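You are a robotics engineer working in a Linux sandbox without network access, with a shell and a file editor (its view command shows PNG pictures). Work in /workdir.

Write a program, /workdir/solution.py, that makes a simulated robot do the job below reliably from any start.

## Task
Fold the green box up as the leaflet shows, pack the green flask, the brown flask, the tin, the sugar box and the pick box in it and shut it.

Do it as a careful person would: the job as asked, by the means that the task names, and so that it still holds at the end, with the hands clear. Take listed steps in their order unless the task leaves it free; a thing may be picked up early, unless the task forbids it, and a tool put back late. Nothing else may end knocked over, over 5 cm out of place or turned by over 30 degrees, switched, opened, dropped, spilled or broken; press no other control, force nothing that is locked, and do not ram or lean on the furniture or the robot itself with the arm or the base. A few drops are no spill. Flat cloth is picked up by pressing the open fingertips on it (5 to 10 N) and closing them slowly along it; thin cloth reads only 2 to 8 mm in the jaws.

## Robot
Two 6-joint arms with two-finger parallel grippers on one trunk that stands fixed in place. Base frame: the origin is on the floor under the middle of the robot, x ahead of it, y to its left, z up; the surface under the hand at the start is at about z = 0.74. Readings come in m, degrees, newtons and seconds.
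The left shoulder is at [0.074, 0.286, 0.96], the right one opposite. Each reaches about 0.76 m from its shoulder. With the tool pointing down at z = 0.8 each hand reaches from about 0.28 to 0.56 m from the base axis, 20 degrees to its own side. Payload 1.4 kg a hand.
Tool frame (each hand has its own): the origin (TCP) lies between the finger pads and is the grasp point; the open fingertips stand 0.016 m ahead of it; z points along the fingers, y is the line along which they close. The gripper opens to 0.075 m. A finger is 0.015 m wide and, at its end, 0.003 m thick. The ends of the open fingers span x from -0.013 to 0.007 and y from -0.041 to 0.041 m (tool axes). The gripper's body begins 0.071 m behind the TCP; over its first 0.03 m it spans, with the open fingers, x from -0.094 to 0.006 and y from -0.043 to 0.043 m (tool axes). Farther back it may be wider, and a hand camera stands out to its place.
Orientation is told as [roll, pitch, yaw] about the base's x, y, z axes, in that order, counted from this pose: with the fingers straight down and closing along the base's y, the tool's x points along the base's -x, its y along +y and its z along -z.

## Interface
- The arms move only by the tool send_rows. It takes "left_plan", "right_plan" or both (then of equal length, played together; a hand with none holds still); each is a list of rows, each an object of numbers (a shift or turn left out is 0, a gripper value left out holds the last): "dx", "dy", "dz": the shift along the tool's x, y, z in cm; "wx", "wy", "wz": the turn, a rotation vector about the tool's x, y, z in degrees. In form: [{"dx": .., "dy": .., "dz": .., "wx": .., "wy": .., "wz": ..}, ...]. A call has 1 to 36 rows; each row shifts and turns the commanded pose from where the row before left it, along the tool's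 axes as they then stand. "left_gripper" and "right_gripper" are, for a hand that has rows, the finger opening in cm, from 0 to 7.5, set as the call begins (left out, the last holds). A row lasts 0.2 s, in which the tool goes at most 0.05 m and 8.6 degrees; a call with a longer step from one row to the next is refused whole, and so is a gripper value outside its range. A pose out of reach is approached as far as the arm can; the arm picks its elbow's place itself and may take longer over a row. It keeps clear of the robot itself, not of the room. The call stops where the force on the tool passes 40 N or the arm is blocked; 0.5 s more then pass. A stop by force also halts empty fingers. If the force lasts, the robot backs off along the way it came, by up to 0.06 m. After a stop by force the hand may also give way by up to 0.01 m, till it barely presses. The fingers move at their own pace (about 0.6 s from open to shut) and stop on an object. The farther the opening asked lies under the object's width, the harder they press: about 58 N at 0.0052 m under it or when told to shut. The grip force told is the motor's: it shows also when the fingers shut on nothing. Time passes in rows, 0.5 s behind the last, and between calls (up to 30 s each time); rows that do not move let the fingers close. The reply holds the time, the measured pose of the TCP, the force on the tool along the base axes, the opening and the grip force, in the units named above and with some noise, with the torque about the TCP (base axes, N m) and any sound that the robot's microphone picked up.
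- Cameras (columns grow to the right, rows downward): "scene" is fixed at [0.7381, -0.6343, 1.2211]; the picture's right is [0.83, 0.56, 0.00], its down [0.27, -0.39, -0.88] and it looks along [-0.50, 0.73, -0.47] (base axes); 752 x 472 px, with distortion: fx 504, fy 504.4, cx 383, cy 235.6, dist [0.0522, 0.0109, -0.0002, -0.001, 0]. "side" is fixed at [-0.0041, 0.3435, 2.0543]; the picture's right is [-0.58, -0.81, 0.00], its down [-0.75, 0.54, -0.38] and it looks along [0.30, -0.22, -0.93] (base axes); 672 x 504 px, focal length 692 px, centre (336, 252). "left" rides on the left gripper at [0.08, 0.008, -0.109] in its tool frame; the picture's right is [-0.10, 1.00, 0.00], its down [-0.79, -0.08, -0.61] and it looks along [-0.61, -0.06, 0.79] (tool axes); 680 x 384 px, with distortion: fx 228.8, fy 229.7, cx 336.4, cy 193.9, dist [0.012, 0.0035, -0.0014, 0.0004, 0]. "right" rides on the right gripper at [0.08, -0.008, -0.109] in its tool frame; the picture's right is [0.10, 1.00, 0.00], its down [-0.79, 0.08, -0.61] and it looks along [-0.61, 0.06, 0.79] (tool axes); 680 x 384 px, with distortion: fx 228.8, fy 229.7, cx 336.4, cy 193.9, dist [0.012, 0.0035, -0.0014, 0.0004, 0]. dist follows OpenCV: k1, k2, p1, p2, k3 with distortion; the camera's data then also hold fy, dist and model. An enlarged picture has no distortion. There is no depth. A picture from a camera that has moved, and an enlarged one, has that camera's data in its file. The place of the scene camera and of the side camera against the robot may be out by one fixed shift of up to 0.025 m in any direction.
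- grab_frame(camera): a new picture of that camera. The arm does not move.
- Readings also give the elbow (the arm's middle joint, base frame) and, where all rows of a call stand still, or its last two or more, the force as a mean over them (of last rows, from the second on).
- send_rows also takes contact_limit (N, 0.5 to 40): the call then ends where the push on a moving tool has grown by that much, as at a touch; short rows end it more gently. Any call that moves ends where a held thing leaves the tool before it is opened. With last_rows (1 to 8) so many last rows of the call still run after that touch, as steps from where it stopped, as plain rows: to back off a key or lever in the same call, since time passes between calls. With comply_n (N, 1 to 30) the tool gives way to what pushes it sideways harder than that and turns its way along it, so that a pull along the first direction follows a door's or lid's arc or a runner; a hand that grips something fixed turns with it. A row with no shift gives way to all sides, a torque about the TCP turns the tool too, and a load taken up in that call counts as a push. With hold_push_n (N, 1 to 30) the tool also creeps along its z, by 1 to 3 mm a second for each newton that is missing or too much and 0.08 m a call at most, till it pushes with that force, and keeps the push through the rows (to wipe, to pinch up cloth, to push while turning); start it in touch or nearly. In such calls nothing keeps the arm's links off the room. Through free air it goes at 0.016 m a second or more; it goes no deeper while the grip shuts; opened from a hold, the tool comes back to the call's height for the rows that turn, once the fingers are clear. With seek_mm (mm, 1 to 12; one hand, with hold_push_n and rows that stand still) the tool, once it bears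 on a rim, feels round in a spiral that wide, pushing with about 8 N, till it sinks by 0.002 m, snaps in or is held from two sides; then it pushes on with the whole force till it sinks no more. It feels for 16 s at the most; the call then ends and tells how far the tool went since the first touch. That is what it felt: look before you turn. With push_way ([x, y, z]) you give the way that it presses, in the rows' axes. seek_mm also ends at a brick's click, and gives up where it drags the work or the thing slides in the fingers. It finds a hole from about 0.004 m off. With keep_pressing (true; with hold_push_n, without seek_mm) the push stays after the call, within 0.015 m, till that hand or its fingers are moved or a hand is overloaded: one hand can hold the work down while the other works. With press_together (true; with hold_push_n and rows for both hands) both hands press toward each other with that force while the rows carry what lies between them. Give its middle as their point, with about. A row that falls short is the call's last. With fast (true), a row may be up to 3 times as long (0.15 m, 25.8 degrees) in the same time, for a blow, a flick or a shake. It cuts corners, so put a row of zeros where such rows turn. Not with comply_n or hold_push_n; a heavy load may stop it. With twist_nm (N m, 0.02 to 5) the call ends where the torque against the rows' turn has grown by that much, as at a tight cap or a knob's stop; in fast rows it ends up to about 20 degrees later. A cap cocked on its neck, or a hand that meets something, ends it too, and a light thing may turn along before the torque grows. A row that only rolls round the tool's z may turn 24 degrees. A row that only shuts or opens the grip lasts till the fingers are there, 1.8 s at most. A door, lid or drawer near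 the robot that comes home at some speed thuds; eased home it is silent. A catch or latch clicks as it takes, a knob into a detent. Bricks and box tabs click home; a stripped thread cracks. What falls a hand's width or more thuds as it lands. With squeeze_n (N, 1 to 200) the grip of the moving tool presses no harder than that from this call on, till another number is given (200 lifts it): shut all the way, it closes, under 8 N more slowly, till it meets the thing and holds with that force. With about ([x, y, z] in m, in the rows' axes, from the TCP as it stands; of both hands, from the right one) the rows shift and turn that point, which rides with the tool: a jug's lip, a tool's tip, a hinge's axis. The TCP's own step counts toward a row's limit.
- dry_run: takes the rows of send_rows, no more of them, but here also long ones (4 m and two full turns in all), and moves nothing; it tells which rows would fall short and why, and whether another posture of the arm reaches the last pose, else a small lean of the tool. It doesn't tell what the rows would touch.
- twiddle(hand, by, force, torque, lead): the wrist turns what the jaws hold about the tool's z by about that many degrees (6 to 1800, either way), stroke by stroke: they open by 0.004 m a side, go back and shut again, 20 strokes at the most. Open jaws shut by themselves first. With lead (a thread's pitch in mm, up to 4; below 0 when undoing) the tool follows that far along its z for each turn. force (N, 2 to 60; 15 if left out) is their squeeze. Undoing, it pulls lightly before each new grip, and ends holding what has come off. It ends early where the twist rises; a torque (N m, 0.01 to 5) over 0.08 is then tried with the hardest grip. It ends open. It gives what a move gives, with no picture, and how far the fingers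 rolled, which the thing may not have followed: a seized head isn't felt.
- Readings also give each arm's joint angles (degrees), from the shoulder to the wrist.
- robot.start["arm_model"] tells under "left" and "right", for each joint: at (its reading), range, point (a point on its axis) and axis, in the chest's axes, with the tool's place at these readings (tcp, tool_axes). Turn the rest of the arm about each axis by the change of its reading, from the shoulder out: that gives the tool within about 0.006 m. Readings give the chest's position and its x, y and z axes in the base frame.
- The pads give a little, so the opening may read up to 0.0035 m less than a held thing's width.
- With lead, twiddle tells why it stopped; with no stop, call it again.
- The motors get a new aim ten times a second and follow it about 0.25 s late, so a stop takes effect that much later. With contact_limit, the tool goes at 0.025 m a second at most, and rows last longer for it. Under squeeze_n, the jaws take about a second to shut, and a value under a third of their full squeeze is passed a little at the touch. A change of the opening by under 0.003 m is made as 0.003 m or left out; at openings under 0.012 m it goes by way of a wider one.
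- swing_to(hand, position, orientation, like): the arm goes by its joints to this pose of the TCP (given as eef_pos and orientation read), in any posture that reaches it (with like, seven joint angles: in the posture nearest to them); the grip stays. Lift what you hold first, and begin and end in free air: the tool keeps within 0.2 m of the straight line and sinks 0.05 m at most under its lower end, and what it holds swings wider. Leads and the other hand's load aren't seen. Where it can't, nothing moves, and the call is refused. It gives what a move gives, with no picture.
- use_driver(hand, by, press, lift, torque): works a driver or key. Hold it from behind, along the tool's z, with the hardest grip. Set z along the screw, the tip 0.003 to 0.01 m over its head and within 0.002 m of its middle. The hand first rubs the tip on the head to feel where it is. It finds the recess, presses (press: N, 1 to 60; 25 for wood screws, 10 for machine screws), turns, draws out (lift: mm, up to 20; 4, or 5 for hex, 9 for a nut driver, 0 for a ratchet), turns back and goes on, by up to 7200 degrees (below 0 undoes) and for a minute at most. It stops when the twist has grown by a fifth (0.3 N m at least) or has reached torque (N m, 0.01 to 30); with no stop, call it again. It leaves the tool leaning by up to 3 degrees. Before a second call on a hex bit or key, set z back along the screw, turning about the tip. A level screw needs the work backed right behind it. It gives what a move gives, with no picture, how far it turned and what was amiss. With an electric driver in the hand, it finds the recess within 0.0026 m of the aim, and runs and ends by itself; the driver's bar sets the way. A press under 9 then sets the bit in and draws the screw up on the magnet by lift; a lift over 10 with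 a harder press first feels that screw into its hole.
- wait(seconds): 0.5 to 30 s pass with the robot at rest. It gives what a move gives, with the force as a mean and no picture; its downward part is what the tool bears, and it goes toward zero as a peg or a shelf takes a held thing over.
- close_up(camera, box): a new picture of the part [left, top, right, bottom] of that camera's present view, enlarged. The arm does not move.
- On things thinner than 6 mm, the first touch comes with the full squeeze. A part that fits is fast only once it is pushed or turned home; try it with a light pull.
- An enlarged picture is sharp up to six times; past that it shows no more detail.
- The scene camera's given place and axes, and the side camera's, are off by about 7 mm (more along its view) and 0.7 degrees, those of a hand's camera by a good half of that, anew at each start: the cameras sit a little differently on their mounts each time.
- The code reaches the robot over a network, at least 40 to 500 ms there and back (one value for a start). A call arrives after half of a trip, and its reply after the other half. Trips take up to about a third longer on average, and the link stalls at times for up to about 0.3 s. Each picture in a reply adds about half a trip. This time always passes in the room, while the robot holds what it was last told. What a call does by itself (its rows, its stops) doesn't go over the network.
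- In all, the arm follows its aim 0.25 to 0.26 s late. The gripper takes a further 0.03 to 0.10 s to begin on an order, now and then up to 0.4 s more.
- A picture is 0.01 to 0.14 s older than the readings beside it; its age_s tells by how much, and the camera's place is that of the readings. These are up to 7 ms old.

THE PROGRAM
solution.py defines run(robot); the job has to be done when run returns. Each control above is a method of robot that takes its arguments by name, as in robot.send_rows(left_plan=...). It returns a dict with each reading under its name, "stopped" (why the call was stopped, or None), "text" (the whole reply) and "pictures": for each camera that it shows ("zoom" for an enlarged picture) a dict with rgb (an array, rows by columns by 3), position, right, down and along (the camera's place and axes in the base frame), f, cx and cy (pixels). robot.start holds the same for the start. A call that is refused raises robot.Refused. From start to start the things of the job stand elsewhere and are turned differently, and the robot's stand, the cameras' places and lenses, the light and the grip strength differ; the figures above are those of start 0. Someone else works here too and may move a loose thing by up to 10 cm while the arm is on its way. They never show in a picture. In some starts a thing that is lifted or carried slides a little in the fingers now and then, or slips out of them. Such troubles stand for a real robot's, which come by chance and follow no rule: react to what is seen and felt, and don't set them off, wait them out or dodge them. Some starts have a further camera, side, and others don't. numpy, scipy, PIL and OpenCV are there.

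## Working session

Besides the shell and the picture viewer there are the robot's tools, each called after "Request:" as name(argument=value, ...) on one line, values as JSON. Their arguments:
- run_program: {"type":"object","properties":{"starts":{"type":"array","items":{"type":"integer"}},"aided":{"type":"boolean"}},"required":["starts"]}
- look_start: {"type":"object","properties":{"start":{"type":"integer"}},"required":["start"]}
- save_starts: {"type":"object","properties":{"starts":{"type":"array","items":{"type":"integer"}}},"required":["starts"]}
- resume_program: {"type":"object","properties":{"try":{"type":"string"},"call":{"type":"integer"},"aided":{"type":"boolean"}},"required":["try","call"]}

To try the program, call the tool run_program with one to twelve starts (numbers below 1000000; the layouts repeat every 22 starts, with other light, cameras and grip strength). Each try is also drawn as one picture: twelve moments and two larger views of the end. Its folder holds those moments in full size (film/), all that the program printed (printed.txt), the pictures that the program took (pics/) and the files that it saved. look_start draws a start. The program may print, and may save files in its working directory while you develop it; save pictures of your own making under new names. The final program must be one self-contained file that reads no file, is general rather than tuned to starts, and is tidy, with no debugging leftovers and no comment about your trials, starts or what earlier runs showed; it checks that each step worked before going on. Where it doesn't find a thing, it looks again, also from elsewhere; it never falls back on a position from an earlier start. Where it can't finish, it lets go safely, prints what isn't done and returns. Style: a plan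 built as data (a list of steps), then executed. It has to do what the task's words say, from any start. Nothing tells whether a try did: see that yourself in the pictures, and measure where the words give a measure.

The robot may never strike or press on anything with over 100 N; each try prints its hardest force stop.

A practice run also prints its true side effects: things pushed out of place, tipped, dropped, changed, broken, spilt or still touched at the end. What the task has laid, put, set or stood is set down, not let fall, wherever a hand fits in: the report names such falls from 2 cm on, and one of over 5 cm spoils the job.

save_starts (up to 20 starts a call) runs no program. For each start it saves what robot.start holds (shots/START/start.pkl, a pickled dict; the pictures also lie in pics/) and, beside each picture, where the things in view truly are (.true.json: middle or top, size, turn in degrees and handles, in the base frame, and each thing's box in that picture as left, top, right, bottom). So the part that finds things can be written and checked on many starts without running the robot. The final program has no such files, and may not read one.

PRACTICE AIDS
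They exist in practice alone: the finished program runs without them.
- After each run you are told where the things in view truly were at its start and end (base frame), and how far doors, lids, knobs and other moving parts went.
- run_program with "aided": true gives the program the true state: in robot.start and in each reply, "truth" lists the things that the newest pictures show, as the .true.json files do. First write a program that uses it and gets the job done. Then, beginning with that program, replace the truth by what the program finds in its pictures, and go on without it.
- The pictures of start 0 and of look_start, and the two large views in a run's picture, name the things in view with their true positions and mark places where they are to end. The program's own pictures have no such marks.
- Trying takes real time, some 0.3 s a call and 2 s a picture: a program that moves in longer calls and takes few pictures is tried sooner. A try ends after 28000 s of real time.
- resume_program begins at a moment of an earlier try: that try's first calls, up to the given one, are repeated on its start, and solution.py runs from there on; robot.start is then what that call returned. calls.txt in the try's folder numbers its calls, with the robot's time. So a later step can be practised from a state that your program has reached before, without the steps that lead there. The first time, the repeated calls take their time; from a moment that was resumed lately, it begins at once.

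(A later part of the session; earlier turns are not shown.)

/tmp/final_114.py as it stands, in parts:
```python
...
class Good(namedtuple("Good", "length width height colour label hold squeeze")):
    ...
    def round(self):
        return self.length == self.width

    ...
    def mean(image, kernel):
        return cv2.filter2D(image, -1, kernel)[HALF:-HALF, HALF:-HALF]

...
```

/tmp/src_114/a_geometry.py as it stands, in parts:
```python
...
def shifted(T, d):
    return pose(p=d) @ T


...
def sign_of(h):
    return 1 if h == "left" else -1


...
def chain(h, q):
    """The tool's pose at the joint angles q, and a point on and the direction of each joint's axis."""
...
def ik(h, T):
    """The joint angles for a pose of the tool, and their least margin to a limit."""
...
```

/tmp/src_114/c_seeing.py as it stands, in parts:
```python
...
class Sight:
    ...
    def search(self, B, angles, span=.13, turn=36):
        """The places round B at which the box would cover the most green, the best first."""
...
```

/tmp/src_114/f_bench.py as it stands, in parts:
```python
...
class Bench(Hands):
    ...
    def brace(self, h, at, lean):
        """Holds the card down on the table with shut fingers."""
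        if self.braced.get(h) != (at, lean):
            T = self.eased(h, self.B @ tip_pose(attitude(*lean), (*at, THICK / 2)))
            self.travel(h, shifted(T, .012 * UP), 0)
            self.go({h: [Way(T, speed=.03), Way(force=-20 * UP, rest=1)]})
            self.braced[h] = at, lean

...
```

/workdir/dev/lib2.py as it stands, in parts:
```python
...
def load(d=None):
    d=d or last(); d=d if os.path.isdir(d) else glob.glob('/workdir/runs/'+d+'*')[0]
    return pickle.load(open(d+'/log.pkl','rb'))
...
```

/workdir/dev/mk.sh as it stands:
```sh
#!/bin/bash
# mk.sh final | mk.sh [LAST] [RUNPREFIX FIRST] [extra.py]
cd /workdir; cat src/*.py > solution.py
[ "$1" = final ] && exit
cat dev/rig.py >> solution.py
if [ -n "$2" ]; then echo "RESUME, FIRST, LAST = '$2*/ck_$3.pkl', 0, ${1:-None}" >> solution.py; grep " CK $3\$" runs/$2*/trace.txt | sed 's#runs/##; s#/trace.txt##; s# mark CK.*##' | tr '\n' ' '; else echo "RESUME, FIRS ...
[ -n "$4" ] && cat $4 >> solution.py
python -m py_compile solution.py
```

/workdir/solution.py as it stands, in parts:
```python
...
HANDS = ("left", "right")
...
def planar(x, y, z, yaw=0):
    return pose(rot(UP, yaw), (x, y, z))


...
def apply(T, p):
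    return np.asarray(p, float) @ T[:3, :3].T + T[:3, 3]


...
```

Request:
run_program(starts=[0], aided=true)

```text
start 0: the program ran to its end; ended at 121 s after 906 calls; force stops 0; side effects: none; picture: runs/115_start0/film.png
truly, at the start (base frame, m): green box middle [0.371, 0.251, 0.741], turned -179.0 degrees; green flask middle [0.387, -0.256, 0.758], turned -86.0 degrees; green box inside top [0.371, 0.249, 0.743], turned -179.0 degrees; brown flask middle [0.311, -0.262, 0.758], turned -86.0 degrees; tin middle [0.519, -0.201, 0.757], turned -86.0 degrees; sugar box middle [0.526, -0.291, 0.758], turned -86.0 degrees; pick box middle [0.456, -0.251, 0.757], turned -86.0 degrees; green box right lid wing middle [0.251, 0.035, 0.741], turned to 0.0 degrees (shut 90.0, open 0.0); green box lid middle [0.373, 0.04, 0.741], turned to 0.0 degrees (shut 90.0, open 0.0); green box right back ear middle [0.239, 0.142, 0.741], turned to 0.0 degrees (shut 90.0, open 0.0); green box back wall middle [0.372, 0.143, 0.741], turned to -0.0 degrees (shut 90.0, open 0.0); green box lid flap middle [0.374, -0.059, 0.741], turned to 0.0 degrees (shut 90.0, open 0.0); kit goods board middle [0.418, -0.254, 0.744], turned -86.0 degrees; green box right side middle [0.238, 0.25, 0.741], turned to 0.0 degrees (shut 90.0, open 0.0); green box left lid wing middle [0.496, 0.038, 0.741], turned to 0.0 degrees (shut 90.0, open 0.0); green box left back ear middle [0.505, 0.145, 0.741], turned to 0.0 degrees (shut 90.0, open 0.0)
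truly, at the end (base frame, m): green box middle [0.371, 0.251, 0.741], turned -179.0 degrees; green flask middle [0.387, -0.256, 0.758], turned -86.0 degrees; green box inside top [0.371, 0.249, 0.743], turned -179.0 degrees; brown flask middle [0.311, -0.262, 0.758], turned -86.0 degrees; tin middle [0.519, -0.201, 0.757], turned -86.0 degrees; sugar box middle [0.526, -0.291, 0.758], turned -86.0 degrees; pick box middle [0.456, -0.251, 0.757], turned -86.0 degrees; green box front wall middle [0.37, 0.359, 0.741], turned to -0.0 degrees (shut 90.0, open 0.0); kit goods board middle [0.418, -0.254, 0.744], turned -86.0 degrees; green box wall top middle [0.369, 0.389, 0.741], turned to -0.0 degrees (shut 90.0, open 0.0); green box inner wall middle [0.369, 0.419, 0.741], turned to -0.0 degrees (shut 90.0, open 0.0); green box right side middle [0.238, 0.25, 0.741], turned to 0.0 degrees (shut 90.0, open 0.0); green box right front ear middle [0.237, 0.357, 0.741], turned to -0.0 degrees (shut 90.0, open 0.0); green box left side middle [0.504, 0.253, 0.741], turned to 0.0 degrees (shut 90.0, open 0.0); green box left front ear middle [0.503, 0.36, 0.741], turned to -0.0 degrees (shut 90.0, open 0.0); green box back wall middle [0.372, 0.143, 0.741], turned to -0.0 degrees (shut 90.0, open 0.0)
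truly, parts that move: green box right lid wing turns from 90 (shut) to 0 (open) degrees: 0 at the start, 0 to 0 on the way, 0 at the end; green box lid turns from 90 (shut) to 0 (open) degrees: 0 at the start, 0 to 0 on the way, 0 at the end; green box right back ear turns from 90 (shut) to 0 (open) degrees: 0 at the start, 0 to 0 on the way, 0 at the end; green box back wall turns from 90 (shut) to 0 (open) degrees: -0 at the start, -0 to -0 on the way, -0 at the end; green box lid flap turns from 90 (shut) to 0 (open) degrees: 0 at the start, 0 to 0 on the way, 0 at the end; green box right side turns from 90 (shut) to 0 (open) degrees: 0 at the start, 0 to 0 on the way, 0 at the end; green box left lid wing turns from 90 (shut) to 0 (open) degrees: 0 at the start, 0 to 0 on the way, 0 at the end; green box left back ear turns from 90 (shut) to 0 (open) degrees: 0 at the start, 0 to 0 on the way, 0 at the end
left hand would fall short: row 2 (row 2: the arm would meet the robot's body; short by 0.117 m and 0.0 degrees; no clear posture reaches the last pose from here) ['stopped', 'text', 'left hand would fall short', 'truth', 'pictures']
left hand would fall short: row 2 (row 2: the arm would meet the robot's body; short by 0.082 m and 0.0 degrees; no clear posture reaches the last pose from here) ['stopped', 'text', 'left hand would fall short', 'truth', 'pictures']
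right hand would fall short: row 2 (row 2: the arm would meet the robot's body; short by 0.101 m and 0.0 degrees; no clear posture reaches the last pose from here) ['stopped', 'text', 'right hand would fall short', 'truth', 'pictures']
right hand would fall short: row 2 (row 2: the arm would meet the robot's body; short by 0.131 m and 0.0 degrees; no clear posture reaches the last pose from here) ['stopped', 'text', 'right hand would fall short', 'truth', 'pictures']
178.90023255348206
```

```bash
cd /workdir && export OMP_NUM_THREADS=1 && cp solution.py dev/probe_body.py && cat > /tmp/body1.py <<'EOF'
import pickle, re, collections
exec(open('/workdir/src/a_geometry.py').read())
D = pickle.load(open('/workdir/runs/115_start0/body.pkl','rb'))
c = collections.Counter(re.sub(r'[\d.]+','#',t)[:170] for *_, t in D)
for k,v in c.most_common(12): print(v,k)
S=[]
for h,A,B,t in D:
    m = re.search(r"short: row 2 \(row 2: the arm would meet the robot's body; short by ([\d.]+) m and ([\d.]+)", t)
    if m and float(m.group(2))<.6: S.append((h, shifted(B,(float(m.group(1)),0,0))))
pickle.dump(S,open('/tmp/body.pkl','wb')); print(len(S))
for h,T in S[:40]:
    q=ik(h,T)[0]; _,P,A=chain(h,q)
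    print(h[0], np.round(T[:3,3]*1000), 'z',np.round(T[:3,2],2),'x',np.round(T[:3,0],2),'wrist',np.round(P[4]*1000),'j4',np.round(P[3]*1000))
EOF
python /tmp/body1.py
```

```text
438 left hand would fall short: row # (row #: the arm would meet the robot's body; short by # m and # degrees; no clear posture reaches the last pose from here)
434 right hand would fall short: row # (row #: the arm would meet the robot's body; short by # m and # degrees; no clear posture reaches the last pose from here)
13 right hand would fall short: row # (row #: the arm would meet the robot's body; short by # m and # degrees; no clear posture reaches the last pose from here; it does with
9 left hand would fall short: row # (row #: the arm would meet the robot's body; short by # m and # degrees; no clear posture reaches the last pose from here; it does with 
4 every row is in reach
1 left hand would fall short: row # (row #: joint # at its end (# is at the shoulder); short by # m and # degrees; no clear posture reaches the last pose from here)
1 right hand would fall short: row # (row #: joint # at its end (# is at the shoulder); short by # m and # degrees; no clear posture reaches the last pose from here)
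894
l [249. 341. 857.] z [ 0.53  0.39 -0.76] x [-0.12  0.92  0.38] wrist [166. 236. 966.] j4 [ 146.  249. 1036.]
l [222. 370. 797.] z [-0.03  0.28 -0.96] x [-0.44  0.86  0.26] wrist [246. 286. 946.] j4 [ 250.  286. 1019.]
l [253. 264. 813.] z [ 0.54  0.3  -0.78] x [-0.8   0.46 -0.38] wrist [198. 193. 959.] j4 [ 181.  207. 1030.]
l [215. 283. 815.] z [-0.25 -0.4  -0.88] x [ 0.15  0.88 -0.45] wrist [250. 312. 981.] j4 [ 272.  313. 1051.]
l [228.  30. 810.] z [ 0.26 -0.33 -0.91] x [-0.6   0.68 -0.42] wrist [211.  55. 980.] j4 [ 195.   82. 1047.]
l [236. 378. 715.] z [-0.08  0.23 -0.97] x [ 0.16 -0.96 -0.23] wrist [242. 383. 887.] j4 [240. 382. 961.]
l [248.  31. 714.] z [ 0.21 -0.25 -0.94] x [ 0.28  0.94 -0.19] wrist [200.  32. 879.] j4 [189.  53. 949.]
l [257.  65. 818.] z [ 0.51 -0.07 -0.86] x [ 0.02  1.   -0.06] wrist [172.  33. 964.] j4 [ 163.   52. 1035.]
l [220. 191. 840.] z [-0.05  0.   -1.  ] x [ 0.35  0.94 -0.02] wrist [ 213.  150. 1006.] j4 [ 215.  148. 1080.]
l [221. 289. 707.] z [ 0.07  0.4  -0.91] x [-0.33 -0.85 -0.4 ] wrist [223. 260. 877.] j4 [225. 260. 951.]
l [218. 357. 716.] z [-0.19  0.37 -0.91] x [0.47 0.85 0.24] wrist [230. 258. 857.] j4 [251. 253. 927.]
l [181.  43. 747.] z [-0.23 -0.05 -0.97] x [-0.91  0.36  0.2 ] wrist [259.  36. 900.] j4 [263.  30. 973.]
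l [251. 220. 798.] z [ 0.48  0.18 -0.86] x [-0.12  0.98  0.13] wrist [177. 147. 935.] j4 [ 169.  157. 1008.]
l [254. 368. 731.] z [ 0.13 -0.08 -0.99] x [ 0.19  0.98 -0.06] wrist [224. 338. 897.] j4 [217. 337. 971.]
l [239.  53. 823.] z [ 0.51 -0.13 -0.85] x [-0.63  0.62 -0.47] wrist [181.  47. 985.] j4 [ 169.   71. 1054.]
l [218. 103. 778.] z [-0.14  0.37 -0.92] x [-0.25  0.88  0.4 ] wrist [252.   2. 913.] j4 [268. -22. 981.]
l [281.  80. 735.] z [ 0.3  -0.41 -0.86] x [ 0.48  0.84 -0.24] wrist [211. 112. 889.] j4 [188. 141. 952.]
l [266. 266. 738.] z [ 0.32  0.26 -0.91] x [0.5  0.76 0.4 ] wrist [190. 188. 871.] j4 [186. 192. 945.]
l [195. 169. 831.] z [-0.22  0.36 -0.91] x [-0.86 -0.51  0.01] wrist [269. 132. 981.] j4 [ 292.  113. 1049.]
l [300. -49. 770.] z [ 0.52 -0.19 -0.83] x [-0.68  0.5  -0.54] wrist [242. -40. 932.] j4 [227. -11. 999.]
l [260. 175. 734.] z [-0.15 -0.12 -0.98] x [ 0.61  0.77 -0.18] wrist [258. 161. 905.] j4 [261. 158. 979.]
l [216. 179. 840.] z [-0.01  0.03 -1.  ] x [0.09 1.   0.03] wrist [ 214.  129. 1005.] j4 [ 215.  127. 1079.]
l [187. 173. 872.] z [ 0.42 -0.26 -0.87] x [-0.85 -0.44 -0.28] wrist [ 155.  235. 1029.] j4 [ 125.  256. 1094.]
l [275. 119. 705.] z [ 0.14  0.33 -0.93] x [-0.91  0.42  0.02] wrist [292.  45. 860.] j4 [300.  36. 933.]
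l [214. 183. 832.] z [-0.23 -0.4  -0.89] x [ 0.23  0.86 -0.45] wrist [243. 212. 999.] j4 [ 245.  210. 1073.]
l [216.  64. 836.] z [-0.14 -0.17 -0.97] x [ 0.37  0.91 -0.22] wrist [ 224.   54. 1008.] j4 [ 221.   58. 1081.]
l [278. 156. 777.] z [ 0.26  0.36 -0.9 ] x [0.47 0.77 0.44] wrist [214.  63. 907.] j4 [221.  52. 980.]
l [254. 282. 843.] z [ 0.47 -0.35 -0.81] x [-0.83 -0.49 -0.27] wrist [213. 362. 989.] j4 [ 189.  352. 1058.]
l [292. 216. 844.] z [ 0.54 -0.17 -0.82] x [0.51 0.84 0.16] wrist [180. 208. 973.] j4 [ 148.  232. 1035.]
l [255. 294. 753.] z [ 0.1   0.32 -0.94] x [0.3  0.89 0.33] wrist [226. 202. 895.] j4 [232. 199. 969.]
l [231. 394. 721.] z [ 0.12  0.01 -0.99] x [ 0.32 -0.95  0.03] wrist [197. 434. 885.] j4 [192. 429. 958.]
l [264. 102. 760.] z [ 0.44 -0.15 -0.89] x [ 0.13  0.99 -0.1 ] wrist [185.  83. 912.] j4 [172. 106. 981.]
l [289. -93. 826.] z [ 0.4  -0.05 -0.91] x [0.48 0.86 0.17] wrist [ 200. -122.  970.] j4 [ 196. -109. 1043.]
l [276.  30. 803.] z [ 0.08  0.36 -0.93] x [0.64 0.69 0.32] wrist [235. -61. 943.] j4 [ 245.  -81. 1013.]
l [219.  93. 746.] z [-0.01 -0.34 -0.94] x [-0.56  0.78 -0.28] wrist [246. 116. 914.] j4 [233. 129. 986.]
l [249. -63. 708.] z [ 0.19  0.21 -0.96] x [0.54 0.8  0.28] wrist [ 193. -133.  855.] j4 [ 197. -144.  929.]
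l [223. 143. 772.] z [-0.23  0.33 -0.91] x [0.09 0.94 0.32] wrist [258.  47. 910.] j4 [276.  23. 977.]
l [206.  10. 865.] z [ 0.24  0.09 -0.97] x [-0.35  0.94  0.  ] wrist [ 182.  -46. 1026.] j4 [ 182.  -47. 1100.]
l [288.  52. 845.] z [ 0.31 -0.41 -0.86] x [0.84 0.53 0.05] wrist [199.  96. 985.] j4 [ 177.  128. 1049.]
l [158. 442. 803.] z [-0.22 -0.19 -0.96] x [-0.87 -0.41  0.28] wrist [233. 491. 950.] j4 [ 247.  507. 1021.]
```

```bash
cd /workdir && export OMP_NUM_THREADS=1 && cat > /tmp/body2.py <<'EOF'
import pickle, sys
exec(open('/workdir/src/a_geometry.py').read())
S=pickle.load(open('/tmp/body.pkl','rb'))
S=[(h,T) for h,T in S if T[2,3]<.86]
R=np.array([T[:3,:3] for h,T in S]); p=np.array([T[:3,3] for h,T in S]); s=np.array([sign_of(h) for h,T in S])
J=np.array([chain(h,ik(h,T)[0])[1][3] for h,T in S])
def clear(x,K,mirror):
    xb,z0,z1=x[:3]; sp=x[3:3+4*K].reshape(K,4)
    loc=np.repeat(sp[None,:,:3],len(S),0)
    if mirror: loc[:,:,1]*=s[:,None]
    P=np.einsum('nij,nkj->nki',R,loc)+p[:,None]
    dx=P[...,0]-xb; dz=np.maximum(0,np.maximum(z0-P[...,2],P[...,2]-z1))
    return np.hypot(np.maximum(dx,0),dz)+np.minimum(dx,0)*(dz==0)-sp[:,3]
rng=np.random.default_rng(0)
for mirror in (0,1):
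  for K in (4,6,8):
    best=None
    for t in range(14):
        x0=np.r_[.14,.8,.88,np.c_[rng.uniform(-.09,.08,K),rng.uniform(-.05,.05,K),rng.uniform(-.18,0,K),np.full(K,.04)].ravel()]
        f=lambda x:np.r_[clear(x,K,mirror).min(1),(x[6::4]-.04)*.02]
        r=least_squares(f,x0,loss='soft_l1',f_scale=.003,max_nfev=60)
        if best is None or r.cost<best.cost: best=r
    c=clear(best.x,K,mirror); e=c.min(1)*1000
    print(mirror,K,'rms %.1f'%e.std(),np.round(np.percentile(e,[0,1,5,50,95,99,100]),1),np.round(best.x[:3]*1000)); print(np.c_[np.round(best.x[3:].reshape(K,4)*1000),np.bincount(c.argmin(1),minlength=K)].astype(int).tolist())
EOF
timeout 550 python /tmp/body2.py
```

```text
0 4 rms 8.1 [-45.4 -29.9 -12.5  -0.    9.8  15.   35.2] [142. 814. 843.]
[[89, -1, -122, 37, 158], [-10, 36, -52, 54, 116], [-43, -2, -56, 94, 501], [-43, 0, -177, 55, 41]]
0 6 rms 6.1 [-42.5 -24.5  -7.3  -0.    8.9  14.6  36.1] [147. 800. 851.]
[[-45, 0, -174, 47, 58], [-84, -54, -62, 30, 108], [95, 0, -123, 25, 150], [-19, -25, -50, 60, 190], [-18, 28, -50, 56, 195], [-85, 53, -63, 30, 115]]
0 8 rms 5.5 [-42.3 -24.1  -5.5  -0.    8.   12.6  36.7] [152. 798. 853.]
[[-8, -33, -9, 32, 53], [-11, 28, -14, 37, 36], [-83, 51, -63, 28, 118], [-83, -52, -62, 27, 115], [-12, -39, -55, 41, 131], [94, 0, -123, 21, 150], [-45, 0, -176, 43, 56], [-9, 43, -54, 37, 157]]
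1 4 rms 6.5 [-40.  -27.2 -12.1  -0.    5.8  12.5  35.7] [150. 805. 846.]
[[-26, 0, -54, 81, 407], [-80, -48, -61, 35, 202], [85, 9, -120, 33, 153], [-46, -3, -170, 45, 54]]
1 6 rms 5.4 [-42.3 -21.1  -5.9   0.    5.   16.8  35.6] [148. 804. 850.]
[[-82, -51, -63, 33, 213], [87, 9, -123, 32, 156], [-18, -25, -50, 59, 272], [-47, -5, -174, 43, 56], [-15, 39, -58, 47, 86], [-9, 28, -11, 39, 33]]
1 8 rms 4.8 [-41.8 -19.8  -4.3   0.    4.2  13.6  33. ] [151. 803. 852.]
[[-82, -52, -63, 30, 213], [-3, -49, -55, 30, 169], [-13, 42, -58, 41, 83], [87, 9, -123, 29, 156], [-54, -4, -100, 53, 39], [-13, -28, -22, 42, 80], [-9, 28, -12, 36, 36], [-45, -3, -182, 41, 40]]
```

```bash
cd /workdir && grep -n -A22 'def hand_hulls' src/*.py; cat src/h_packing.py
```

```text
src/c_seeing.py:35:def hand_hulls(width):
src/c_seeing.py-36-    """The corners of convex pieces that cover a hand, in its tool frame (given in mm from the fingertips)."""
src/c_seeing.py-37-    w = width * 500
src/c_seeing.py-38-    fingers = [[(x, s * (w + y), up) for up, back, thick in ((-2, -9, 4), (60, -94, 28), (84, -94, 30)) for x in (8, back)
src/c_seeing.py-39-                for y in (-1, thick)] for s in (-1, 1)]
src/c_seeing.py-40-    body = itertools.product((10, -96), (-52, 52), (83, 105))
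src/c_seeing.py-41-    wrist = itertools.product((0, -90), (-45, 45), (105, 260))
src/c_seeing.py-42-    return [np.array(list(piece)) * [.001, .001, -.001] + TIP for piece in (*fingers, body, wrist)]
src/c_seeing.py-43-
src/c_seeing.py-44-
src/c_seeing.py-45-class Sight:
src/c_seeing.py-46-    """A picture, the pose of its camera, and which of its pixels are green or hidden by the given convex pieces."""
src/c_seeing.py-47-
src/c_seeing.py-48-    def __init__(self, picture, C, hiding=()):
src/c_seeing.py-49-        self.picture, self.C, self.hiding = picture, C, hiding
src/c_seeing.py-50-        r, g, b = cv2.split(cv2.GaussianBlur(picture["rgb"].astype(np.float32), (0, 0), .8))
src/c_seeing.py-51-        self.greenness, self.shade = g - (r + b) / 2, g
src/c_seeing.py-52-        self.green = ((g > 1.14 * r + 2) & (g > 1.04 * b + 2) & (g > 20)).astype(np.uint8)
src/c_seeing.py-53-        self.open = np.zeros(g.shape, np.float32)
src/c_seeing.py-54-        self.open[3:-3, 3:-3] = 1
src/c_seeing.py-55-        for piece in hiding:
src/c_seeing.py-56-            xy = project(picture, C, piece)
src/c_seeing.py-57-            xy = xy[np.abs(xy).max(1) < 3000]
# ---------------------------------------------------------------- packing
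# The tray is turned with its lid away from the robot, so that the goods can be carried low.

PACKING = .26, 80         # the tray's y and yaw
SHUTTING = .28, 0
HANDOVER = .045           # the y at which the right hand lays a good down for the left one
# Each good's place in the tray, and how far the hand leans away from the side wall there. The tin lies beside
# the brown flask's neck, where there is room for a finger; v is given for that neck toward the front.
SLOTS = {"green flask": (.066, .004, -9), "brown flask": (.016, .004, 0), "tin": (-.031, .031, 0),
         "sugar box": (-.033, -.032, 0), "pick box": (-.075, 0, 9)}
ROOM = np.array([[-.099, -.08], [.099, .066]])        # what the wings and the flap leave free
INNER_WALLS = np.array([(.105, .0725, 0), (-.105, .0725, 0), (-.105, -.077, 0), (.105, -.077, 0)])
CARRY = {"right": .055, "left": .088}                 # the fingertips' height over the table
HOVER = .06
BESIDE, AHEAD = (.45, -.25), (.4, .2)
LOOKOUTS = [*(("right", BESIDE, tip_pose(attitude(*lean), (x, y, .96))) for x, y, lean in (
    (.42, -.26, (180, -5)), (.3, -.26, (180, 5)), (.5, -.26, (180, -20)), (.4, -.4, (270,)), (.4, -.12, (270, 0, -10)))),
            ("left", AHEAD, tip_pose(attitude(180, -5), (.42, .15, .98))), ("left", AHEAD, tip_pose(attitude(180, 5), (.3, .2, .98))),
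            ("scene", BESIDE, None), ("scene", AHEAD, None)]
# A grasp: the hand's pose in the good's frame as it takes the good and as it lays it, its opening,
# and the room that is left round the fingers.
Grasp = namedtuple("Grasp", "take lay opening gap")


def finger_points(opening):
    """Points on the outside of the fingers' ends, in the tool's frame."""
    return TIP + np.array([(x, s * (opening / 2 + y), -up) for s in (-1, 1) for up in (0, .011, .025, .04)
                           for x in (.006, -up / 2, -.007 - up) for y in (0, .003 + up / 3)])


class Packer(Folder):
    """Packs the goods: the right hand lays each down between the arms, and the left one takes it on from there."""

    def __init__(self, robot):
        super().__init__(robot)
        self.lying, self.missed, self.gripped = {}, [], 0

    def handover(self):
        return planar(max(.36, self.room[0] + .06), HANDOVER, TABLE, 180)

    def spot(self, camera, near, span, *wanted):
        """The poses of the goods that a new picture shows within span of a place."""
        found = {name: X for name, (X, _) in find_goods(self.sight(camera), near, span, self.B, wanted).items()}
        self.lying.update(found)
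        return found

    def glimpses(self, name):
        """Where a good seems to lie: where it was last seen, then as seen from one place after another."""
        if name in self.lying:
            yield self.lying.pop(name)
        for camera, near, lookout in LOOKOUTS:
            if lookout is not None:
                self.park("left" if camera == "right" else "right")
                self.travel(camera, self.eased(camera, lookout), 0)
            if name in self.spot(camera, near, .28, name):
                yield self.lying.pop(name)

    def gap(self, P, X, others):
        """How far the points P keep from the other goods, and from the tray's walls on the side on which X lies."""
        Q = apply(inv(self.B), P)
        beyond = outside(INNER_WALLS, Q[Q[:, 2] < HEM[2]])
        gaps = [-beyond if outside(INNER_WALLS, apply(inv(self.B), X[:3, 3])) < 0 else beyond - .01]
        for name, Y in others.items():
            Q = apply(inv(Y), P)
            gaps.append(outside(GOODS[name].outline, Q[Q[:, 2] < GOODS[name].height]))
        return min(np.concatenate(gaps), default=1)

    @staticmethod
    def stacked(name, X, others):
        """X, raised as far as the good lies on others."""
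        P = apply(X, np.vstack([GOODS[name].outline * share for share in (0, .4, .7)]))
        above = np.any([outside(GOODS[other].outline, apply(inv(Y), P)) < -.002 for other, Y in others.items()], 0)
        return shifted(X, min(.018, .045 * np.mean(above)) * UP)

    def grasp_for(self, h, name, X, to, others, shunned):
        """The grasp with room for the fingers that the arm reaches best both at X and with its camera along the x of to."""
        good, options = GOODS[name], []
        spins = range(0, 360, 30 if good.round else 90 if good.length < .06 and h == "right" else 180)
        for roll in (0, 4, -4, 8, -8, 12, -12):
            for spin, tilt in itertools.product(spins, range(-36, 21, 4)):
                R, width = attitude(spin) @ rot((0, 1, 0), tilt), good.across(spin)
                take = tip_pose(R @ rot((1, 0, 0), roll), (good.hold, 0, .007 + .0002 * abs(roll)))
                lay = planar(0, 0, 0, -spin) @ tip_pose(R, (good.hold, 0, .007))
                reached = [self.arm[h].joints_for(shifted(T, .025 * UP)) for T in (X @ take, to @ lay)]
                margin = min(min(m, q[2] - 30) for q, m in reached)
                for spare in (.024, .016, .01):
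                    gap = self.gap(apply(X @ take, finger_points(width + spare)), X, others)
                    if gap > .002:
                        break
                cost = (abs(tilt + 8) + 4 * abs(roll) + 2000 * (width - good.width) + 10 * max(0, 6 - margin) - .1 * margin
                        + 500 * (.024 - spare) + 4000 * max(0, .002 - gap) + .03 * apart(self.goal(h), X @ take)[1]
                        + 25 * sum(apart(T, X @ take)[1] < 15 for T in shunned))
                options.append((cost, Grasp(take, lay, width + spare, gap)))
            if min(cost for cost, _ in options) < 4 * abs(roll) + 16:
                break
        return min(options, key=lambda option: option[0])[1]

    def shove(self, h, name, X, grasp, others, anyhow):
        """Draws a good into the open with the shut fingertips pressed on its top; tells its new pose, or None."""
        good = GOODS[name]
        rim = apply(X, np.vstack([good.outline, (good.outline + np.roll(good.outline, 1, 0)) / 2])) * [1, 1, 0] + FLOOR * UP

        def room(shift):
            return min(.03, self.gap(rim + shift, X, others))

        shifts = [far * rot(UP, angle)[:, 0] for far in (.012, .024, .04) for angle in range(0, 360, 30)]
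        shift = max(shifts, key=lambda d: room(d) + .5 * room(d / 2) + .02 * d @ unit((self.handover() - X)[:3, 3]))
        if room(shift) < room(0) + .004 and not anyhow:
            return None
        T = tip_pose(rot(np.cross(UP, shift), 8) @ (X @ grasp.take)[:3, :3], apply(X, (good.hold, 0, good.height)))
        T, push = self.eased(h, T), -5 * UP + 2 * unit(shift)
        self.go({h: [Way(shifted(T, .05 * UP), rest=2)]}, {h: 0}, squeeze_n=200)
        self.go({h: [Way(T, speed=.04), Way(force=-5 * UP, rest=1), Way(shifted(T, shift), push, .03, rest=1), Way(),
                     Way(shifted(T, shift + .05 * UP))]})
        return shifted(X, shift)

    def hover(self, h, name, X, to):
        """Brings the open hand over the good that seems to lie at X; tells its pose and the grasp, or None if it is not there."""
        shunned = self.missed
        grasp, stuck = self.grasp_for(h, name, X, to, {}, shunned), len(shunned) % 3 == 2
        for _ in range(6):
            T = X @ grasp.take
            self.missed = shunned + [T]
            low = X[0, 3] < self.B[0, 3] + .05 or X[1, 3] < 0
            self.travel(h, self.eased(h, shifted(T, HOVER * UP)), grasp.opening, CARRY[h] if low else None)
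            others = self.spot(h, X[:2, 3], .12, name)
            if name not in others:
                self.missed = shunned
                return None
            others = {**{other: self.B @ Y for other, Y in self.packed.items()}, **others}
            X = self.stacked(name, others.pop(name), others)
            grasp = self.grasp_for(h, name, X, to, others, shunned)
            moved = self.shove(h, name, X, grasp, others, stuck) if stuck or grasp.gap < -.003 else None
            if moved is not None:
                X, stuck = moved, False
            elif apart(X @ grasp.take, T)[0] < .025 and apart(X @ grasp.take, T)[1] < 20:
                break
        return X, grasp

    def take_up(self, h, name, X, grasp):
        good, T = GOODS[name], X @ grasp.take
        self.go({h: [Way(self.eased(h, shifted(T, HOVER * UP)), speed=.05), Way(shifted(T, .025 * UP), speed=.05)]}, {h: grasp.opening})
        self.settle(h)
        self.go({h: [Way(T, speed=.04)]})
        if (self.now(h) - self.goal(h))[2, 3] > .008:
            raise Trouble(f"the fingers do not get round the {name}")
        self.go({h: [Way(rest=6)]}, {h: 0}, squeeze_n=good.squeeze)
        if not good.height - .006 < self.width(h) < grasp.opening - .003:
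            raise Trouble(f"the {name} is not between the fingers")
        self.carried, self.gripped, self.missed = (h, name, inv(grasp.take)), self.width(h), []

    def holds(self):
        """Whether the carried good is still between the fingers."""
        return self.width(self.carried[0]) > self.gripped - .009

    def carry(self, T):
        h = self.carried[0]
        self.travel(h, shifted(T, UP * (TABLE + CARRY[h] - apply(T, TIP)[2])), height=CARRY[h])

    def lay(self, T):
        """Sets the carried good down from above, with the hand at T."""
        h, name, _ = self.carried
        self.go({h: [Way(shifted(T, .028 * UP), speed=.06)]})
        self.settle(h)
        self.go({h: [Way(T, speed=.03), Way(force=-1.5 * UP, rest=1)]})
        if not self.holds():
            raise Trouble(f"the {name} has slipped from the fingers")
        self.let_go()
        self.go({h: [Way(rest=2), Way(shifted(T, .03 * UP), speed=.04), Way(shifted(T, .07 * UP))]},
                {h: self.width(h) + .007}, squeeze_n=200)

    def let_go(self):
        """Notes that the carried good now lies about under the hand."""
        (h, name, X), self.carried = self.carried, None
        X = self.now(h) @ X
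        self.lying[name] = planar(X[0, 3], X[1, 3], TABLE, yaw_of(X))

    def hand_over(self):
        """Lays the carried good down between the arms."""
        G = inv(self.carried[2])
        T = self.handover() @ planar(0, 0, 0, -np.degrees(np.arctan2(G[1, 0], G[0, 0]))) @ G
        self.carry(T)
        self.lay(T)

    def slot(self, name):
        """A good's place in the tray, its x toward the front wall."""
        u, v, lean = SLOTS[name]
        neck = np.sign(self.packed["brown flask"][1, 0]) if "brown flask" in self.packed else 1
        return self.B @ pose(rot((0, 1, 0), lean) @ rot(UP, 90), (u, v * neck - .003, THICK / 2 + abs(lean) * .0003))

    def astray(self, *names):
        """Looks into the tray, from two sides if need be; tells the goods that it does not see lie clear of the walls."""
        for view in ("walls", "whole"):
            self.survey(view)
            for name, X in self.spot("left", self.B[:2, 3], .1, *names).items():
                outline = apply(inv(self.B) @ X, GOODS[name].outline)[:, :2]
                if name in names and (ROOM[0] < outline).all() and (outline < ROOM[1]).all():
                    self.packed[name], names = inv(self.B) @ X, [other for other in names if other != name]
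            if not names:
                break
        return names

    def pack(self, name):
        self.packed.pop(name, None)
        self.station("middle", *PACKING)
        for X in self.glimpses(name):
            if X[1, 3] < HANDOVER - .04:
                if self.goal("left")[1, 3] < .2:
                    self.park("left")
                found = self.hover("right", name, X, self.handover())
                if found is None:
                    continue
                self.take_up("right", name, *found)
                self.hand_over()
                X = self.lying[name]
            self.park("right")
            found = self.hover("left", name, X, self.slot(name))
            if found is not None:
                self.take_up("left", name, *found)
                self.carry(self.slot(name) @ found[1].lay)
                if not self.look("left", search=True):
                    raise Trouble("the box is not where it was")
                self.carry(self.slot(name) @ found[1].lay)
                self.lay(self.slot(name) @ found[1].lay)
                if self.astray(name):
                    raise Trouble(f"the {name} does not lie well in the box")
                return
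        raise Trouble(f"the {name} is not to be seen")

    def check_goods(self):
        """Turns the tray back for shutting and sees that all goods lie well in it."""
        self.station("middle", *SHUTTING)
        for name in self.astray(*GOODS):
            self.pack(name)
            raise Trouble(f"the {name} had to be packed anew")

    def on_lid(self, angle, press=0, radius=.09, speed=.08, rest=0, push=0):
        """The right hand's way to where it holds the lid at an angle, with the back wall upright."""
        return Way(self.behind_lid(min(90, 88 + angle / 45), angle, radius), np.array([0, push, -press]), speed, rest=rest)

    def lid_held(self):
        """The lid's angle, as the right hand's fingertips on it tell it."""
        _, v, z = apply(inv(self.B) @ self.now("right"), TIP) - PANELS["back"].at - .053 * UP
        return np.degrees(np.arctan2(v, z)) + 2

    def together(self, left, right):
        self.go({"left": self.placed(left), "right": self.placed(right)})

    def tuck_flap(self):
        """Pushes the lid over with the right hand; the left one backs the box, then bends the flap in and leads it down."""
        def guide(v, z, push=0, rest=0):
            return Way(tip_pose(attitude(180, 0, 30), (0, v, z)), np.array([0, -push, 0]), .06, rest=rest)

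        def beside_edge(lid, flap):
            F = frames(np.eye(4), {"back": 90, "lid": lid, "flap": flap})["flap"]
            return apply(F, PANELS["flap"].at - (0, .044, 0))[1:] + (.0025, -.008)

        back, lid = self.angles["back"], self.angles["lid"]
        radius, press = (.133, 2.5) if lid < 25 else (.05, 1)
        self.approach("left", guide(.103, .065).pose, 0)
        self.work("left", guide(.098, .03), guide(.087, .025))
        self.travel("right", self.B @ self.behind_lid(back, lid, radius, .025), 0)
        self.angles.update(back=50, lid=45)
        self.work("right", *(Way(self.behind_lid(a, lid, radius), speed=.08) for a in np.linspace(back, 88, 4)),
                  *(self.on_lid(a, 0, r) for a, r in np.linspace((lid, radius), (max(lid, 52), .09), 5)[1:]))
        self.together([guide(.11, .035), guide(.114, .1)], [self.on_lid(61, press, speed=.05)])
        if self.lid_held() < 53:
            raise Trouble("a wing stands on the side wall")
        lid = min(self.lid_held(), 67)
        self.work("left", guide(*beside_edge(lid, 50) + (.012, 0)),
                  *(guide(*beside_edge(lid, a), push) for a, push in np.linspace((55, 0), (97, 2), 5)))
        v, z = .064, beside_edge(lid, 106)[1]
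        for push in (2.2, 3.5, 5, 7):
            self.together([guide(v, z, push, 2)], [self.on_lid(61, press, push=push / 2)])
            if apply(inv(self.B) @ self.now("left"), TIP)[1] < v + .002:
                break
        self.together([guide(v, height, push) for height in np.linspace(z, .055, 5)[1:]],
                      [self.on_lid(a, 4, push=push / 2) for a in np.linspace(63, 76, 7)[1:]])
        for press in (6, 8, 10, 12, 15, 18):      # till the flap's edge slides off the finger, behind the front wall
            self.work("right", self.on_lid(78, press, speed=.03, rest=2, push=push / 2))
            if self.lid_held() > 78:
                break
        self.together([guide(.088, .066), guide(.11, .12)], [self.on_lid(80, 4)])

    def shut_lid(self):
        """Tucks the flap in and presses the lid down: lightly at first, since a flap that has stayed outside would bend."""
        tucked = self.angles["lid"] > 70
        if tucked:
            self.park("left")
            self.travel("right", self.B @ self.behind_lid(self.angles["back"], self.angles["lid"], .09, .02), 0)
            self.work("right", Way(self.behind_lid(self.angles["back"], 88, .09), -8 * UP, .04))
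        else:
            self.station("middle", *SHUTTING)
            self.tuck_flap()
        down = self.on_lid(90, 14 if tucked else 5, speed=.03, rest=3)
        self.work("right", down)
        if self.lid_held() < 89:      # a flap that stands on the goods springs off them when it is eased
            self.work("right", self.on_lid(79, 1, speed=.03, rest=4), down)
        if self.lid_held() < 87:
            raise Trouble("the lid does not go down")
        self.dwell(6)
        self.work("right", Way(), Way(self.behind_lid(90, 90, .09, .06)))
        self.angles.update(back=89, lid=91, flap=88)
        self.park("right")
        self.dwell(5)
        self.survey("whole", "back", "lid")
        if self.angles["back"] + self.angles["lid"] < 176:
            raise Trouble("the lid is not down")
```

```bash
cd /workdir && export OMP_NUM_THREADS=1 && cat > /tmp/body3.py <<'EOF'
import pickle, sys
exec(open('/workdir/src/a_geometry.py').read())
S=pickle.load(open('/tmp/body.pkl','rb'))
R=np.array([T[:3,:3] for h,T in S]); p=np.array([T[:3,3] for h,T in S]); s=np.array([sign_of(h) for h,T in S])
# segments in the tool frame with one margin
def pts(x):
    a,b,c,d,e,f,g,w,wz,cam=x[3:13]
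    L=[]
    for sy in (-1,1):
        L+=list(np.linspace((a,sy*b,c),(d,sy*b,c),3))       # rail
        L+=list(np.linspace((a,sy*b,c),(e,sy*f,g),4))       # finger
    L+=[(cam,0,-.123)]
    r=[0]*len(L)
    L+=list(np.linspace((-.045,0,-.1),(-.045,0,wz),4)); r+=[w]*4
    return np.array(L),np.array(r)
def clear(x):
    xb,z0,z1=x[:3]; L,r=pts(x)
    P=np.einsum('nij,kj->nki',R,L)+p[:,None]
    dx=P[...,0]-xb; dz=np.maximum(0,np.maximum(z0-P[...,2],P[...,2]-z1))
    return np.hypot(np.maximum(dx,0),dz)+np.minimum(dx,0)*(dz==0)-r-x[13]
x0=np.array([.151,.803,.852,-.003,.05,-.058,-.082,-.008,.038,-.005,.015,-.182,.09,.03])
keep=np.abs(p[:,1])>.12
r=least_squares(lambda x:clear(x).min(1)[keep],x0,loss='soft_l1',f_scale=.002)
print(np.round(r.x*1000)); c=clear(r.x); e=c.min(1)*1000
for lo,hi in ((-.1,-.05),(-.05,0),(0,.05),(.05,.1),(.1,.15),(.15,.2),(.2,.25),(.25,.3),(.3,.35),(.35,.4),(.4,.46)):
    m=(p[:,1]*s>lo)&(p[:,1]*s<=hi); print(lo,m.sum(),np.round(np.percentile(e[m],[0,5,50,95,100]),1))
for i in np.argsort(-np.abs(e))[:25]:
    h,T=S[i]; print(h[0],round(e[i]),c[i].argmin(), np.round(T[:3,3]*1000),'z',np.round(T[:3,2],2),'x',np.round(T[:3,0],2))
EOF
timeout 550 python /tmp/body3.py
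```

```text
[ 164.  789.  859.   -3.   52.  -59.  -85.   -4.   33.    5.   15. -186.
   87.   14.]
-0.1 65 [-5.5 -4.5  0.5  6.6 10.9]
-0.05 79 [-8.8 -4.2 -0.4  7.3 10.4]
0 115 [-8.9 -5.1  0.1  7.3 30.8]
0.05 87 [-10.6  -5.5   0.1   5.9  12.5]
0.1 105 [-7.7 -4.5  0.3  5.1 11.4]
0.15 68 [-5.  -3.4  0.5  8.4 12.6]
0.2 88 [-7.9 -3.6 -0.1  4.2  8.9]
0.25 101 [-7.5 -4.5  0.3 10.9 47.9]
0.3 51 [-2.8 -2.5  0.3  8.6 16. ]
0.35 73 [-26.9  -8.3   0.3   2.6   6.1]
0.4 62 [-50.1 -38.8  -2.4   6.4  10.5]
r -50 14 [ 228. -456.  744.] z [ 0.37  0.39 -0.84] x [-0.63 -0.56 -0.54]
l -50 9 [201. 446. 824.] z [ 0.3  -0.16 -0.94] x [ 0.06 -0.98  0.19]
r 48 13 [ 230. -278.  866.] z [ 0.19  0.25 -0.95] x [-0.93 -0.25 -0.25]
r -43 5 [ 152. -449.  842.] z [-0.1   0.22 -0.97] x [-0.83  0.51  0.2 ]
l -39 17 [238. 423. 747.] z [ 0.5  -0.31 -0.81] x [ 0.11 -0.91  0.41]
r -37 2 [ 229. -423.  836.] z [ 0.28  0.4  -0.87] x [0.27 0.84 0.47]
l 36 7 [254. 282. 843.] z [ 0.47 -0.35 -0.81] x [-0.83 -0.49 -0.27]
r -34 0 [ 214. -440.  823.] z [ 0.37  0.24 -0.9 ] x [-0.    0.97  0.25]
l -33 12 [176. 430. 820.] z [ 0.    0.26 -0.96] x [-0.52 -0.82 -0.23]
l -32 13 [158. 442. 803.] z [-0.22 -0.19 -0.96] x [-0.87 -0.41  0.28]
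l 31 18 [357.  41. 709.] z [ 0.53 -0.39 -0.75] x [0.78 0.58 0.25]
r -29 14 [ 193. -403.  713.] z [ 0.03 -0.17 -0.98] x [-0.46 -0.88  0.14]
l 27 11 [225. 262. 859.] z [ 0.17 -0.3  -0.94] x [-0.86 -0.51  0.01]
l -27 14 [203. 387. 716.] z [ 0.02 -0.25 -0.97] x [-0.57  0.8  -0.22]
l -21 17 [233. 425. 725.] z [ 0.39 -0.12 -0.91] x [ 0.03 -0.99  0.14]
l -20 7 [214. 402. 794.] z [ 0.36 -0.29 -0.89] x [-0.6  -0.8   0.02]
l -19 17 [203. 427. 713.] z [ 0.48 -0.21 -0.85] x [-0.88 -0.15 -0.46]
l -19 12 [181. 422. 823.] z [-0.02  0.08 -1.  ] x [-0.77 -0.64 -0.04]
r 16 4 [ 201. -350.  854.] z [ 0.46  0.15 -0.87] x [-0.89  0.11 -0.45]
r 16 0 [ 225. -293.  790.] z [ 0.19  0.38 -0.91] x [-0.88  0.47  0.01]
r -16 2 [ 256. -405.  797.] z [ 0.15  0.17 -0.97] x [0.46 0.86 0.22]
r 15 9 [225. -44. 827.] z [-0.11 -0.21 -0.97] x [ 0.62 -0.78  0.1 ]
l -14 7 [218. 418. 776.] z [ 0.06 -0.38 -0.92] x [-0.21 -0.91  0.36]
l -13 9 [239. 391. 757.] z [-0.17 -0.23 -0.96] x [ 0.45 -0.88  0.13]
l 13 2 [223. 275. 824.] z [-0.16  0.34 -0.93] x [0.69 0.71 0.14]
```

```bash
cd /workdir && export OMP_NUM_THREADS=1 && dev/mk.sh && cat > /tmp/bodym.py <<'EOF'
BODY_X=np.array([164,789,859,-3,52,-59,-85,-4,33,5,15,-186,87,14])/1000
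def _pts(x):
    a,b,c,d,e,f,g,w,wz,cam=x[3:13]
    L=[]
    for sy in (-1,1):
        L+=list(np.linspace((a,sy*b,c),(d,sy*b,c),3))       # rail
        L+=list(np.linspace((a,sy*b,c),(e,sy*f,g),4))       # finger
    L+=[(cam,0,-.123)]
    r=[0]*len(L)
    L+=list(np.linspace((-.045,0,-.1),(-.045,0,wz),4)); r+=[w]*4
    return np.array(L),np.array(r)
_L,_r=_pts(BODY_X)
def bclear(T):
    xb,z0,z1=BODY_X[:3]; P=apply(T,_L)
    dx=P[...,0]-xb; dz=np.maximum(0,np.maximum(z0-P[...,2],P[...,2]-z1))
    c=np.hypot(np.maximum(dx,0),dz)+np.minimum(dx,0)*(dz==0)-_r-BODY_X[13]
    return c.min(), c.argmin()
EOF
cat > /tmp/body4.py <<'EOF'
import pickle,glob
ns={}; exec(compile(open('/workdir/solution.py').read(),'solution.py','exec'),ns); globals().update(ns)
exec(open('/tmp/bodym.py').read())
class Rb:
    start=pickle.load(open('/workdir/shots/0/start.pkl','rb'))
j=Job(Rb())
def send(poses,o):
    for h in poses:
        print(h,[(int(bclear(T)[0]*1000),int(bclear(T)[1])) for T in poses[h][-8:]], np.round(poses[h][-1][:3,3]*1000), np.round(poses[h][-1][:3,2],2), np.round(j.aim[h])); j.sent[h]=poses[h][-1]
j.send=send
for bx in (.376,.394,.41):
    j.B=planar(bx,.35,FLOOR); print(bx); j.braced={}
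    j.brace('right',*FOLDS['far wing'].brace)
X=[]
for f in sorted(glob.glob('/workdir/runs/1*/ck_1.pkl')+glob.glob('/workdir/runs/0[89]*/ck_1.pkl')):
    d=pickle.load(open(f,'rb')); X.append([d['arm'][h]['x'][:9] for h in HANDS])
X=np.array(X); print(len(X)); print(np.round(X.mean(0),1)); print(np.round(X.std(0),1)); print(np.round(X.min(0),1));print(np.round(X.max(0),1))
EOF
python /tmp/body4.py
```

```text
0.376
right [(102, 9), (79, 9), (57, 9), (39, 9), (19, 9), (19, 9), (19, 9), (17, 9)] [304.  39. 769.] [ 0.19  0.26 -0.95] [ 61.  33. 117.  12.  91. -89.]
right [(18, 9), (18, 9), (17, 9), (4, 9), (0, 9), (6, 9), (6, 9)] [255. -25. 708.] [-0.02  0.05 -1.  ] [ 61.  35. 117.   9.  91. -89.]
0.394
right [(0, 9), (4, 9), (15, 9), (20, 9), (20, 9), (22, 9)] [309.  48. 829.] [ 0.2   0.3  -0.93] [ 61.  27. 115.  19.  91. -89.]
right [(41, 9), (39, 9), (39, 9), (37, 9)] [323.  38. 768.] [ 0.17  0.27 -0.95] [ 58.  34. 114.  13.  91. -92.]
right [(37, 9), (37, 9), (37, 9), (22, 9), (11, 9), (6, 9), (6, 9)] [265. -23. 704.] [-0.07  0.08 -0.99] [ 58.  36. 114.  10.  91. -92.]
0.41
right [(11, 9), (22, 9), (34, 9), (40, 9), (40, 9), (42, 9)] [329.  47. 829.] [ 0.19  0.31 -0.93] [ 58.  29. 112.  20.  91. -92.]
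right [(57, 9), (55, 9), (55, 9), (53, 9)] [340.  38. 768.] [ 0.17  0.27 -0.95] [ 56.  35. 111.  14.  90. -94.]
right [(54, 9), (53, 9), (53, 9), (37, 9), (25, 9), (15, 9), (15, 9)] [279. -23. 702.] [-0.08  0.08 -0.99] [ 56.  37. 112.  12.  90. -94.]
36
[[-0.1 -1.1  0.5 -0.3 -0.2  0.6  3.3  1.1  0.9]
 [-0.2 -0.7 -0.1  1.   0.2  0.3  5.9  2.2  0.7]]
[[ 0.9  0.3  0.3  2.4  1.2  2.2  7.1  6.4  1.9]
 [ 0.8  0.4  0.3  2.6  1.3  2.1 13.7  6.   2.9]]
[[ -3.6  -2.2   0.1  -4.2  -2.6  -5.5  -9.6 -15.5  -7.1]
 [ -1.4  -1.5  -0.6  -5.3  -1.8  -4.6 -23.4  -8.8  -5.5]]
[[ 1.1 -0.7  1.3  5.2  2.2  5.7 15.  12.   3.8]
 [ 2.9  0.   0.8  6.1  2.6  3.7 33.2 12.   5.3]]
```

```bash
cd /workdir && export OMP_NUM_THREADS=1 && cat > /tmp/body5.py <<'EOF'
import pickle, sys
exec(open('/workdir/src/a_geometry.py').read())
S=pickle.load(open('/tmp/body.pkl','rb'))
S=[(h,T) for h,T in S if abs(T[1,3])<.37 and T[2,3]<.85]
R=np.array([T[:3,:3] for h,T in S]); p=np.array([T[:3,3] for h,T in S])
def need(x):
    xb,z0,z1=x[:3]; sp=x[3:].reshape(-1,4); sp=np.vstack([sp,sp*[1,-1,1,1]])
    P=np.einsum('nij,kj->nki',R,sp[:,:3])+p[:,None]
    dz=np.maximum(0,np.maximum(z0-P[...,2],P[...,2]-z1)); r=sp[:,3]
    return np.hypot(np.maximum(P[...,0]-xb,0),dz)-r
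for x0 in ([151,803,852,-82,52,-63,30,-10,45,-55,35,-10,30,-13,38,87,9,-123,29,-45,5,-178,42],
           [151,803,852,-82,52,-63,30,-10,45,-55,35,-10,30,-13,38,87,9,-123,29,-45,5,-178,42,-50,10,-110,45]):
    x0=np.array(x0)/1000
    def f(x):
        e=need(x).min(1); return np.r_[np.where(e>0,e*1.5,e),(x-x0)*.05]
    r=least_squares(f,x0,loss='soft_l1',f_scale=.003); x=np.round(r.x,3); c=need(x); e=c.min(1)*1000
    print(len(S),x[:3],x[3:].reshape(-1,4).tolist(),np.round(np.percentile(e,[0,1,5,25,50,75,95,99,100]),1),np.bincount(c.argmin(1)%(len(x)//4)))
    for i in np.argsort(-e)[:8]:
        h,T=S[i]; print(h[0],round(e[i]),c[i].argmin(), np.round(T[:3,3]*1000),'z',np.round(T[:3,2],2),'x',np.round(T[:3,0],2))
EOF
timeout 550 python /tmp/body5.py
```

```text
685 [0.15  0.8   0.852] [[-0.082, 0.051, -0.063, 0.031], [-0.008, 0.043, -0.055, 0.039], [-0.011, 0.031, -0.019, 0.039], [0.091, 0.0, -0.122, 0.027], [-0.043, 0.0, -0.171, 0.047]] [-12.5  -8.1  -5.9  -2.2  -0.8   0.5   6.   10.2  35.9] [216 225  55 132  57]
l 36 4 [357.  41. 709.] z [ 0.53 -0.39 -0.75] x [0.78 0.58 0.25]
l 35 1 [254. 282. 843.] z [ 0.47 -0.35 -0.81] x [-0.83 -0.49 -0.27]
r 14 4 [ 330. -125.  706.] z [ 0.54  0.08 -0.84] x [ 0.64 -0.68  0.35]
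r 14 6 [ 225. -293.  790.] z [ 0.19  0.38 -0.91] x [-0.88  0.47  0.01]
l 11 3 [261.   3. 736.] z [ 0.18 -0.28 -0.94] x [-0.58 -0.81  0.13]
r 10 3 [ 266. -101.  729.] z [ 0.23 -0.36 -0.91] x [-0.56  0.71 -0.42]
r 10 3 [ 255. -197.  740.] z [ 0.18 -0.17 -0.97] x [-0.5   0.83 -0.24]
l 10 3 [246. 260. 708.] z [ 0.13  0.05 -0.99] x [-0.46 -0.88 -0.11]
685 [0.149 0.8   0.851] [[-0.083, 0.052, -0.062, 0.03], [-0.007, 0.045, -0.055, 0.037], [-0.012, 0.031, -0.02, 0.04], [0.091, 0.0, -0.122, 0.027], [-0.043, 0.0, -0.18, 0.046], [-0.052, 0.003, -0.112, 0.051]] [-11.3  -7.2  -4.9  -1.2   0.2   1.4   6.7  11.2  36.3] [209 216  63 130  38  29]
l 36 1 [254. 282. 843.] z [ 0.47 -0.35 -0.81] x [-0.83 -0.49 -0.27]
l 33 4 [357.  41. 709.] z [ 0.53 -0.39 -0.75] x [0.78 0.58 0.25]
r 15 7 [ 225. -293.  790.] z [ 0.19  0.38 -0.91] x [-0.88  0.47  0.01]
l 12 3 [261.   3. 736.] z [ 0.18 -0.28 -0.94] x [-0.58 -0.81  0.13]
r 11 3 [ 266. -101.  729.] z [ 0.23 -0.36 -0.91] x [-0.56  0.71 -0.42]
r 11 4 [ 330. -125.  706.] z [ 0.54  0.08 -0.84] x [ 0.64 -0.68  0.35]
r 11 3 [ 255. -197.  740.] z [ 0.18 -0.17 -0.97] x [-0.5   0.83 -0.24]
r 11 3 [ 250. -249.  738.] z [ 0.27  0.21 -0.94] x [-0.34  0.93  0.11]
```

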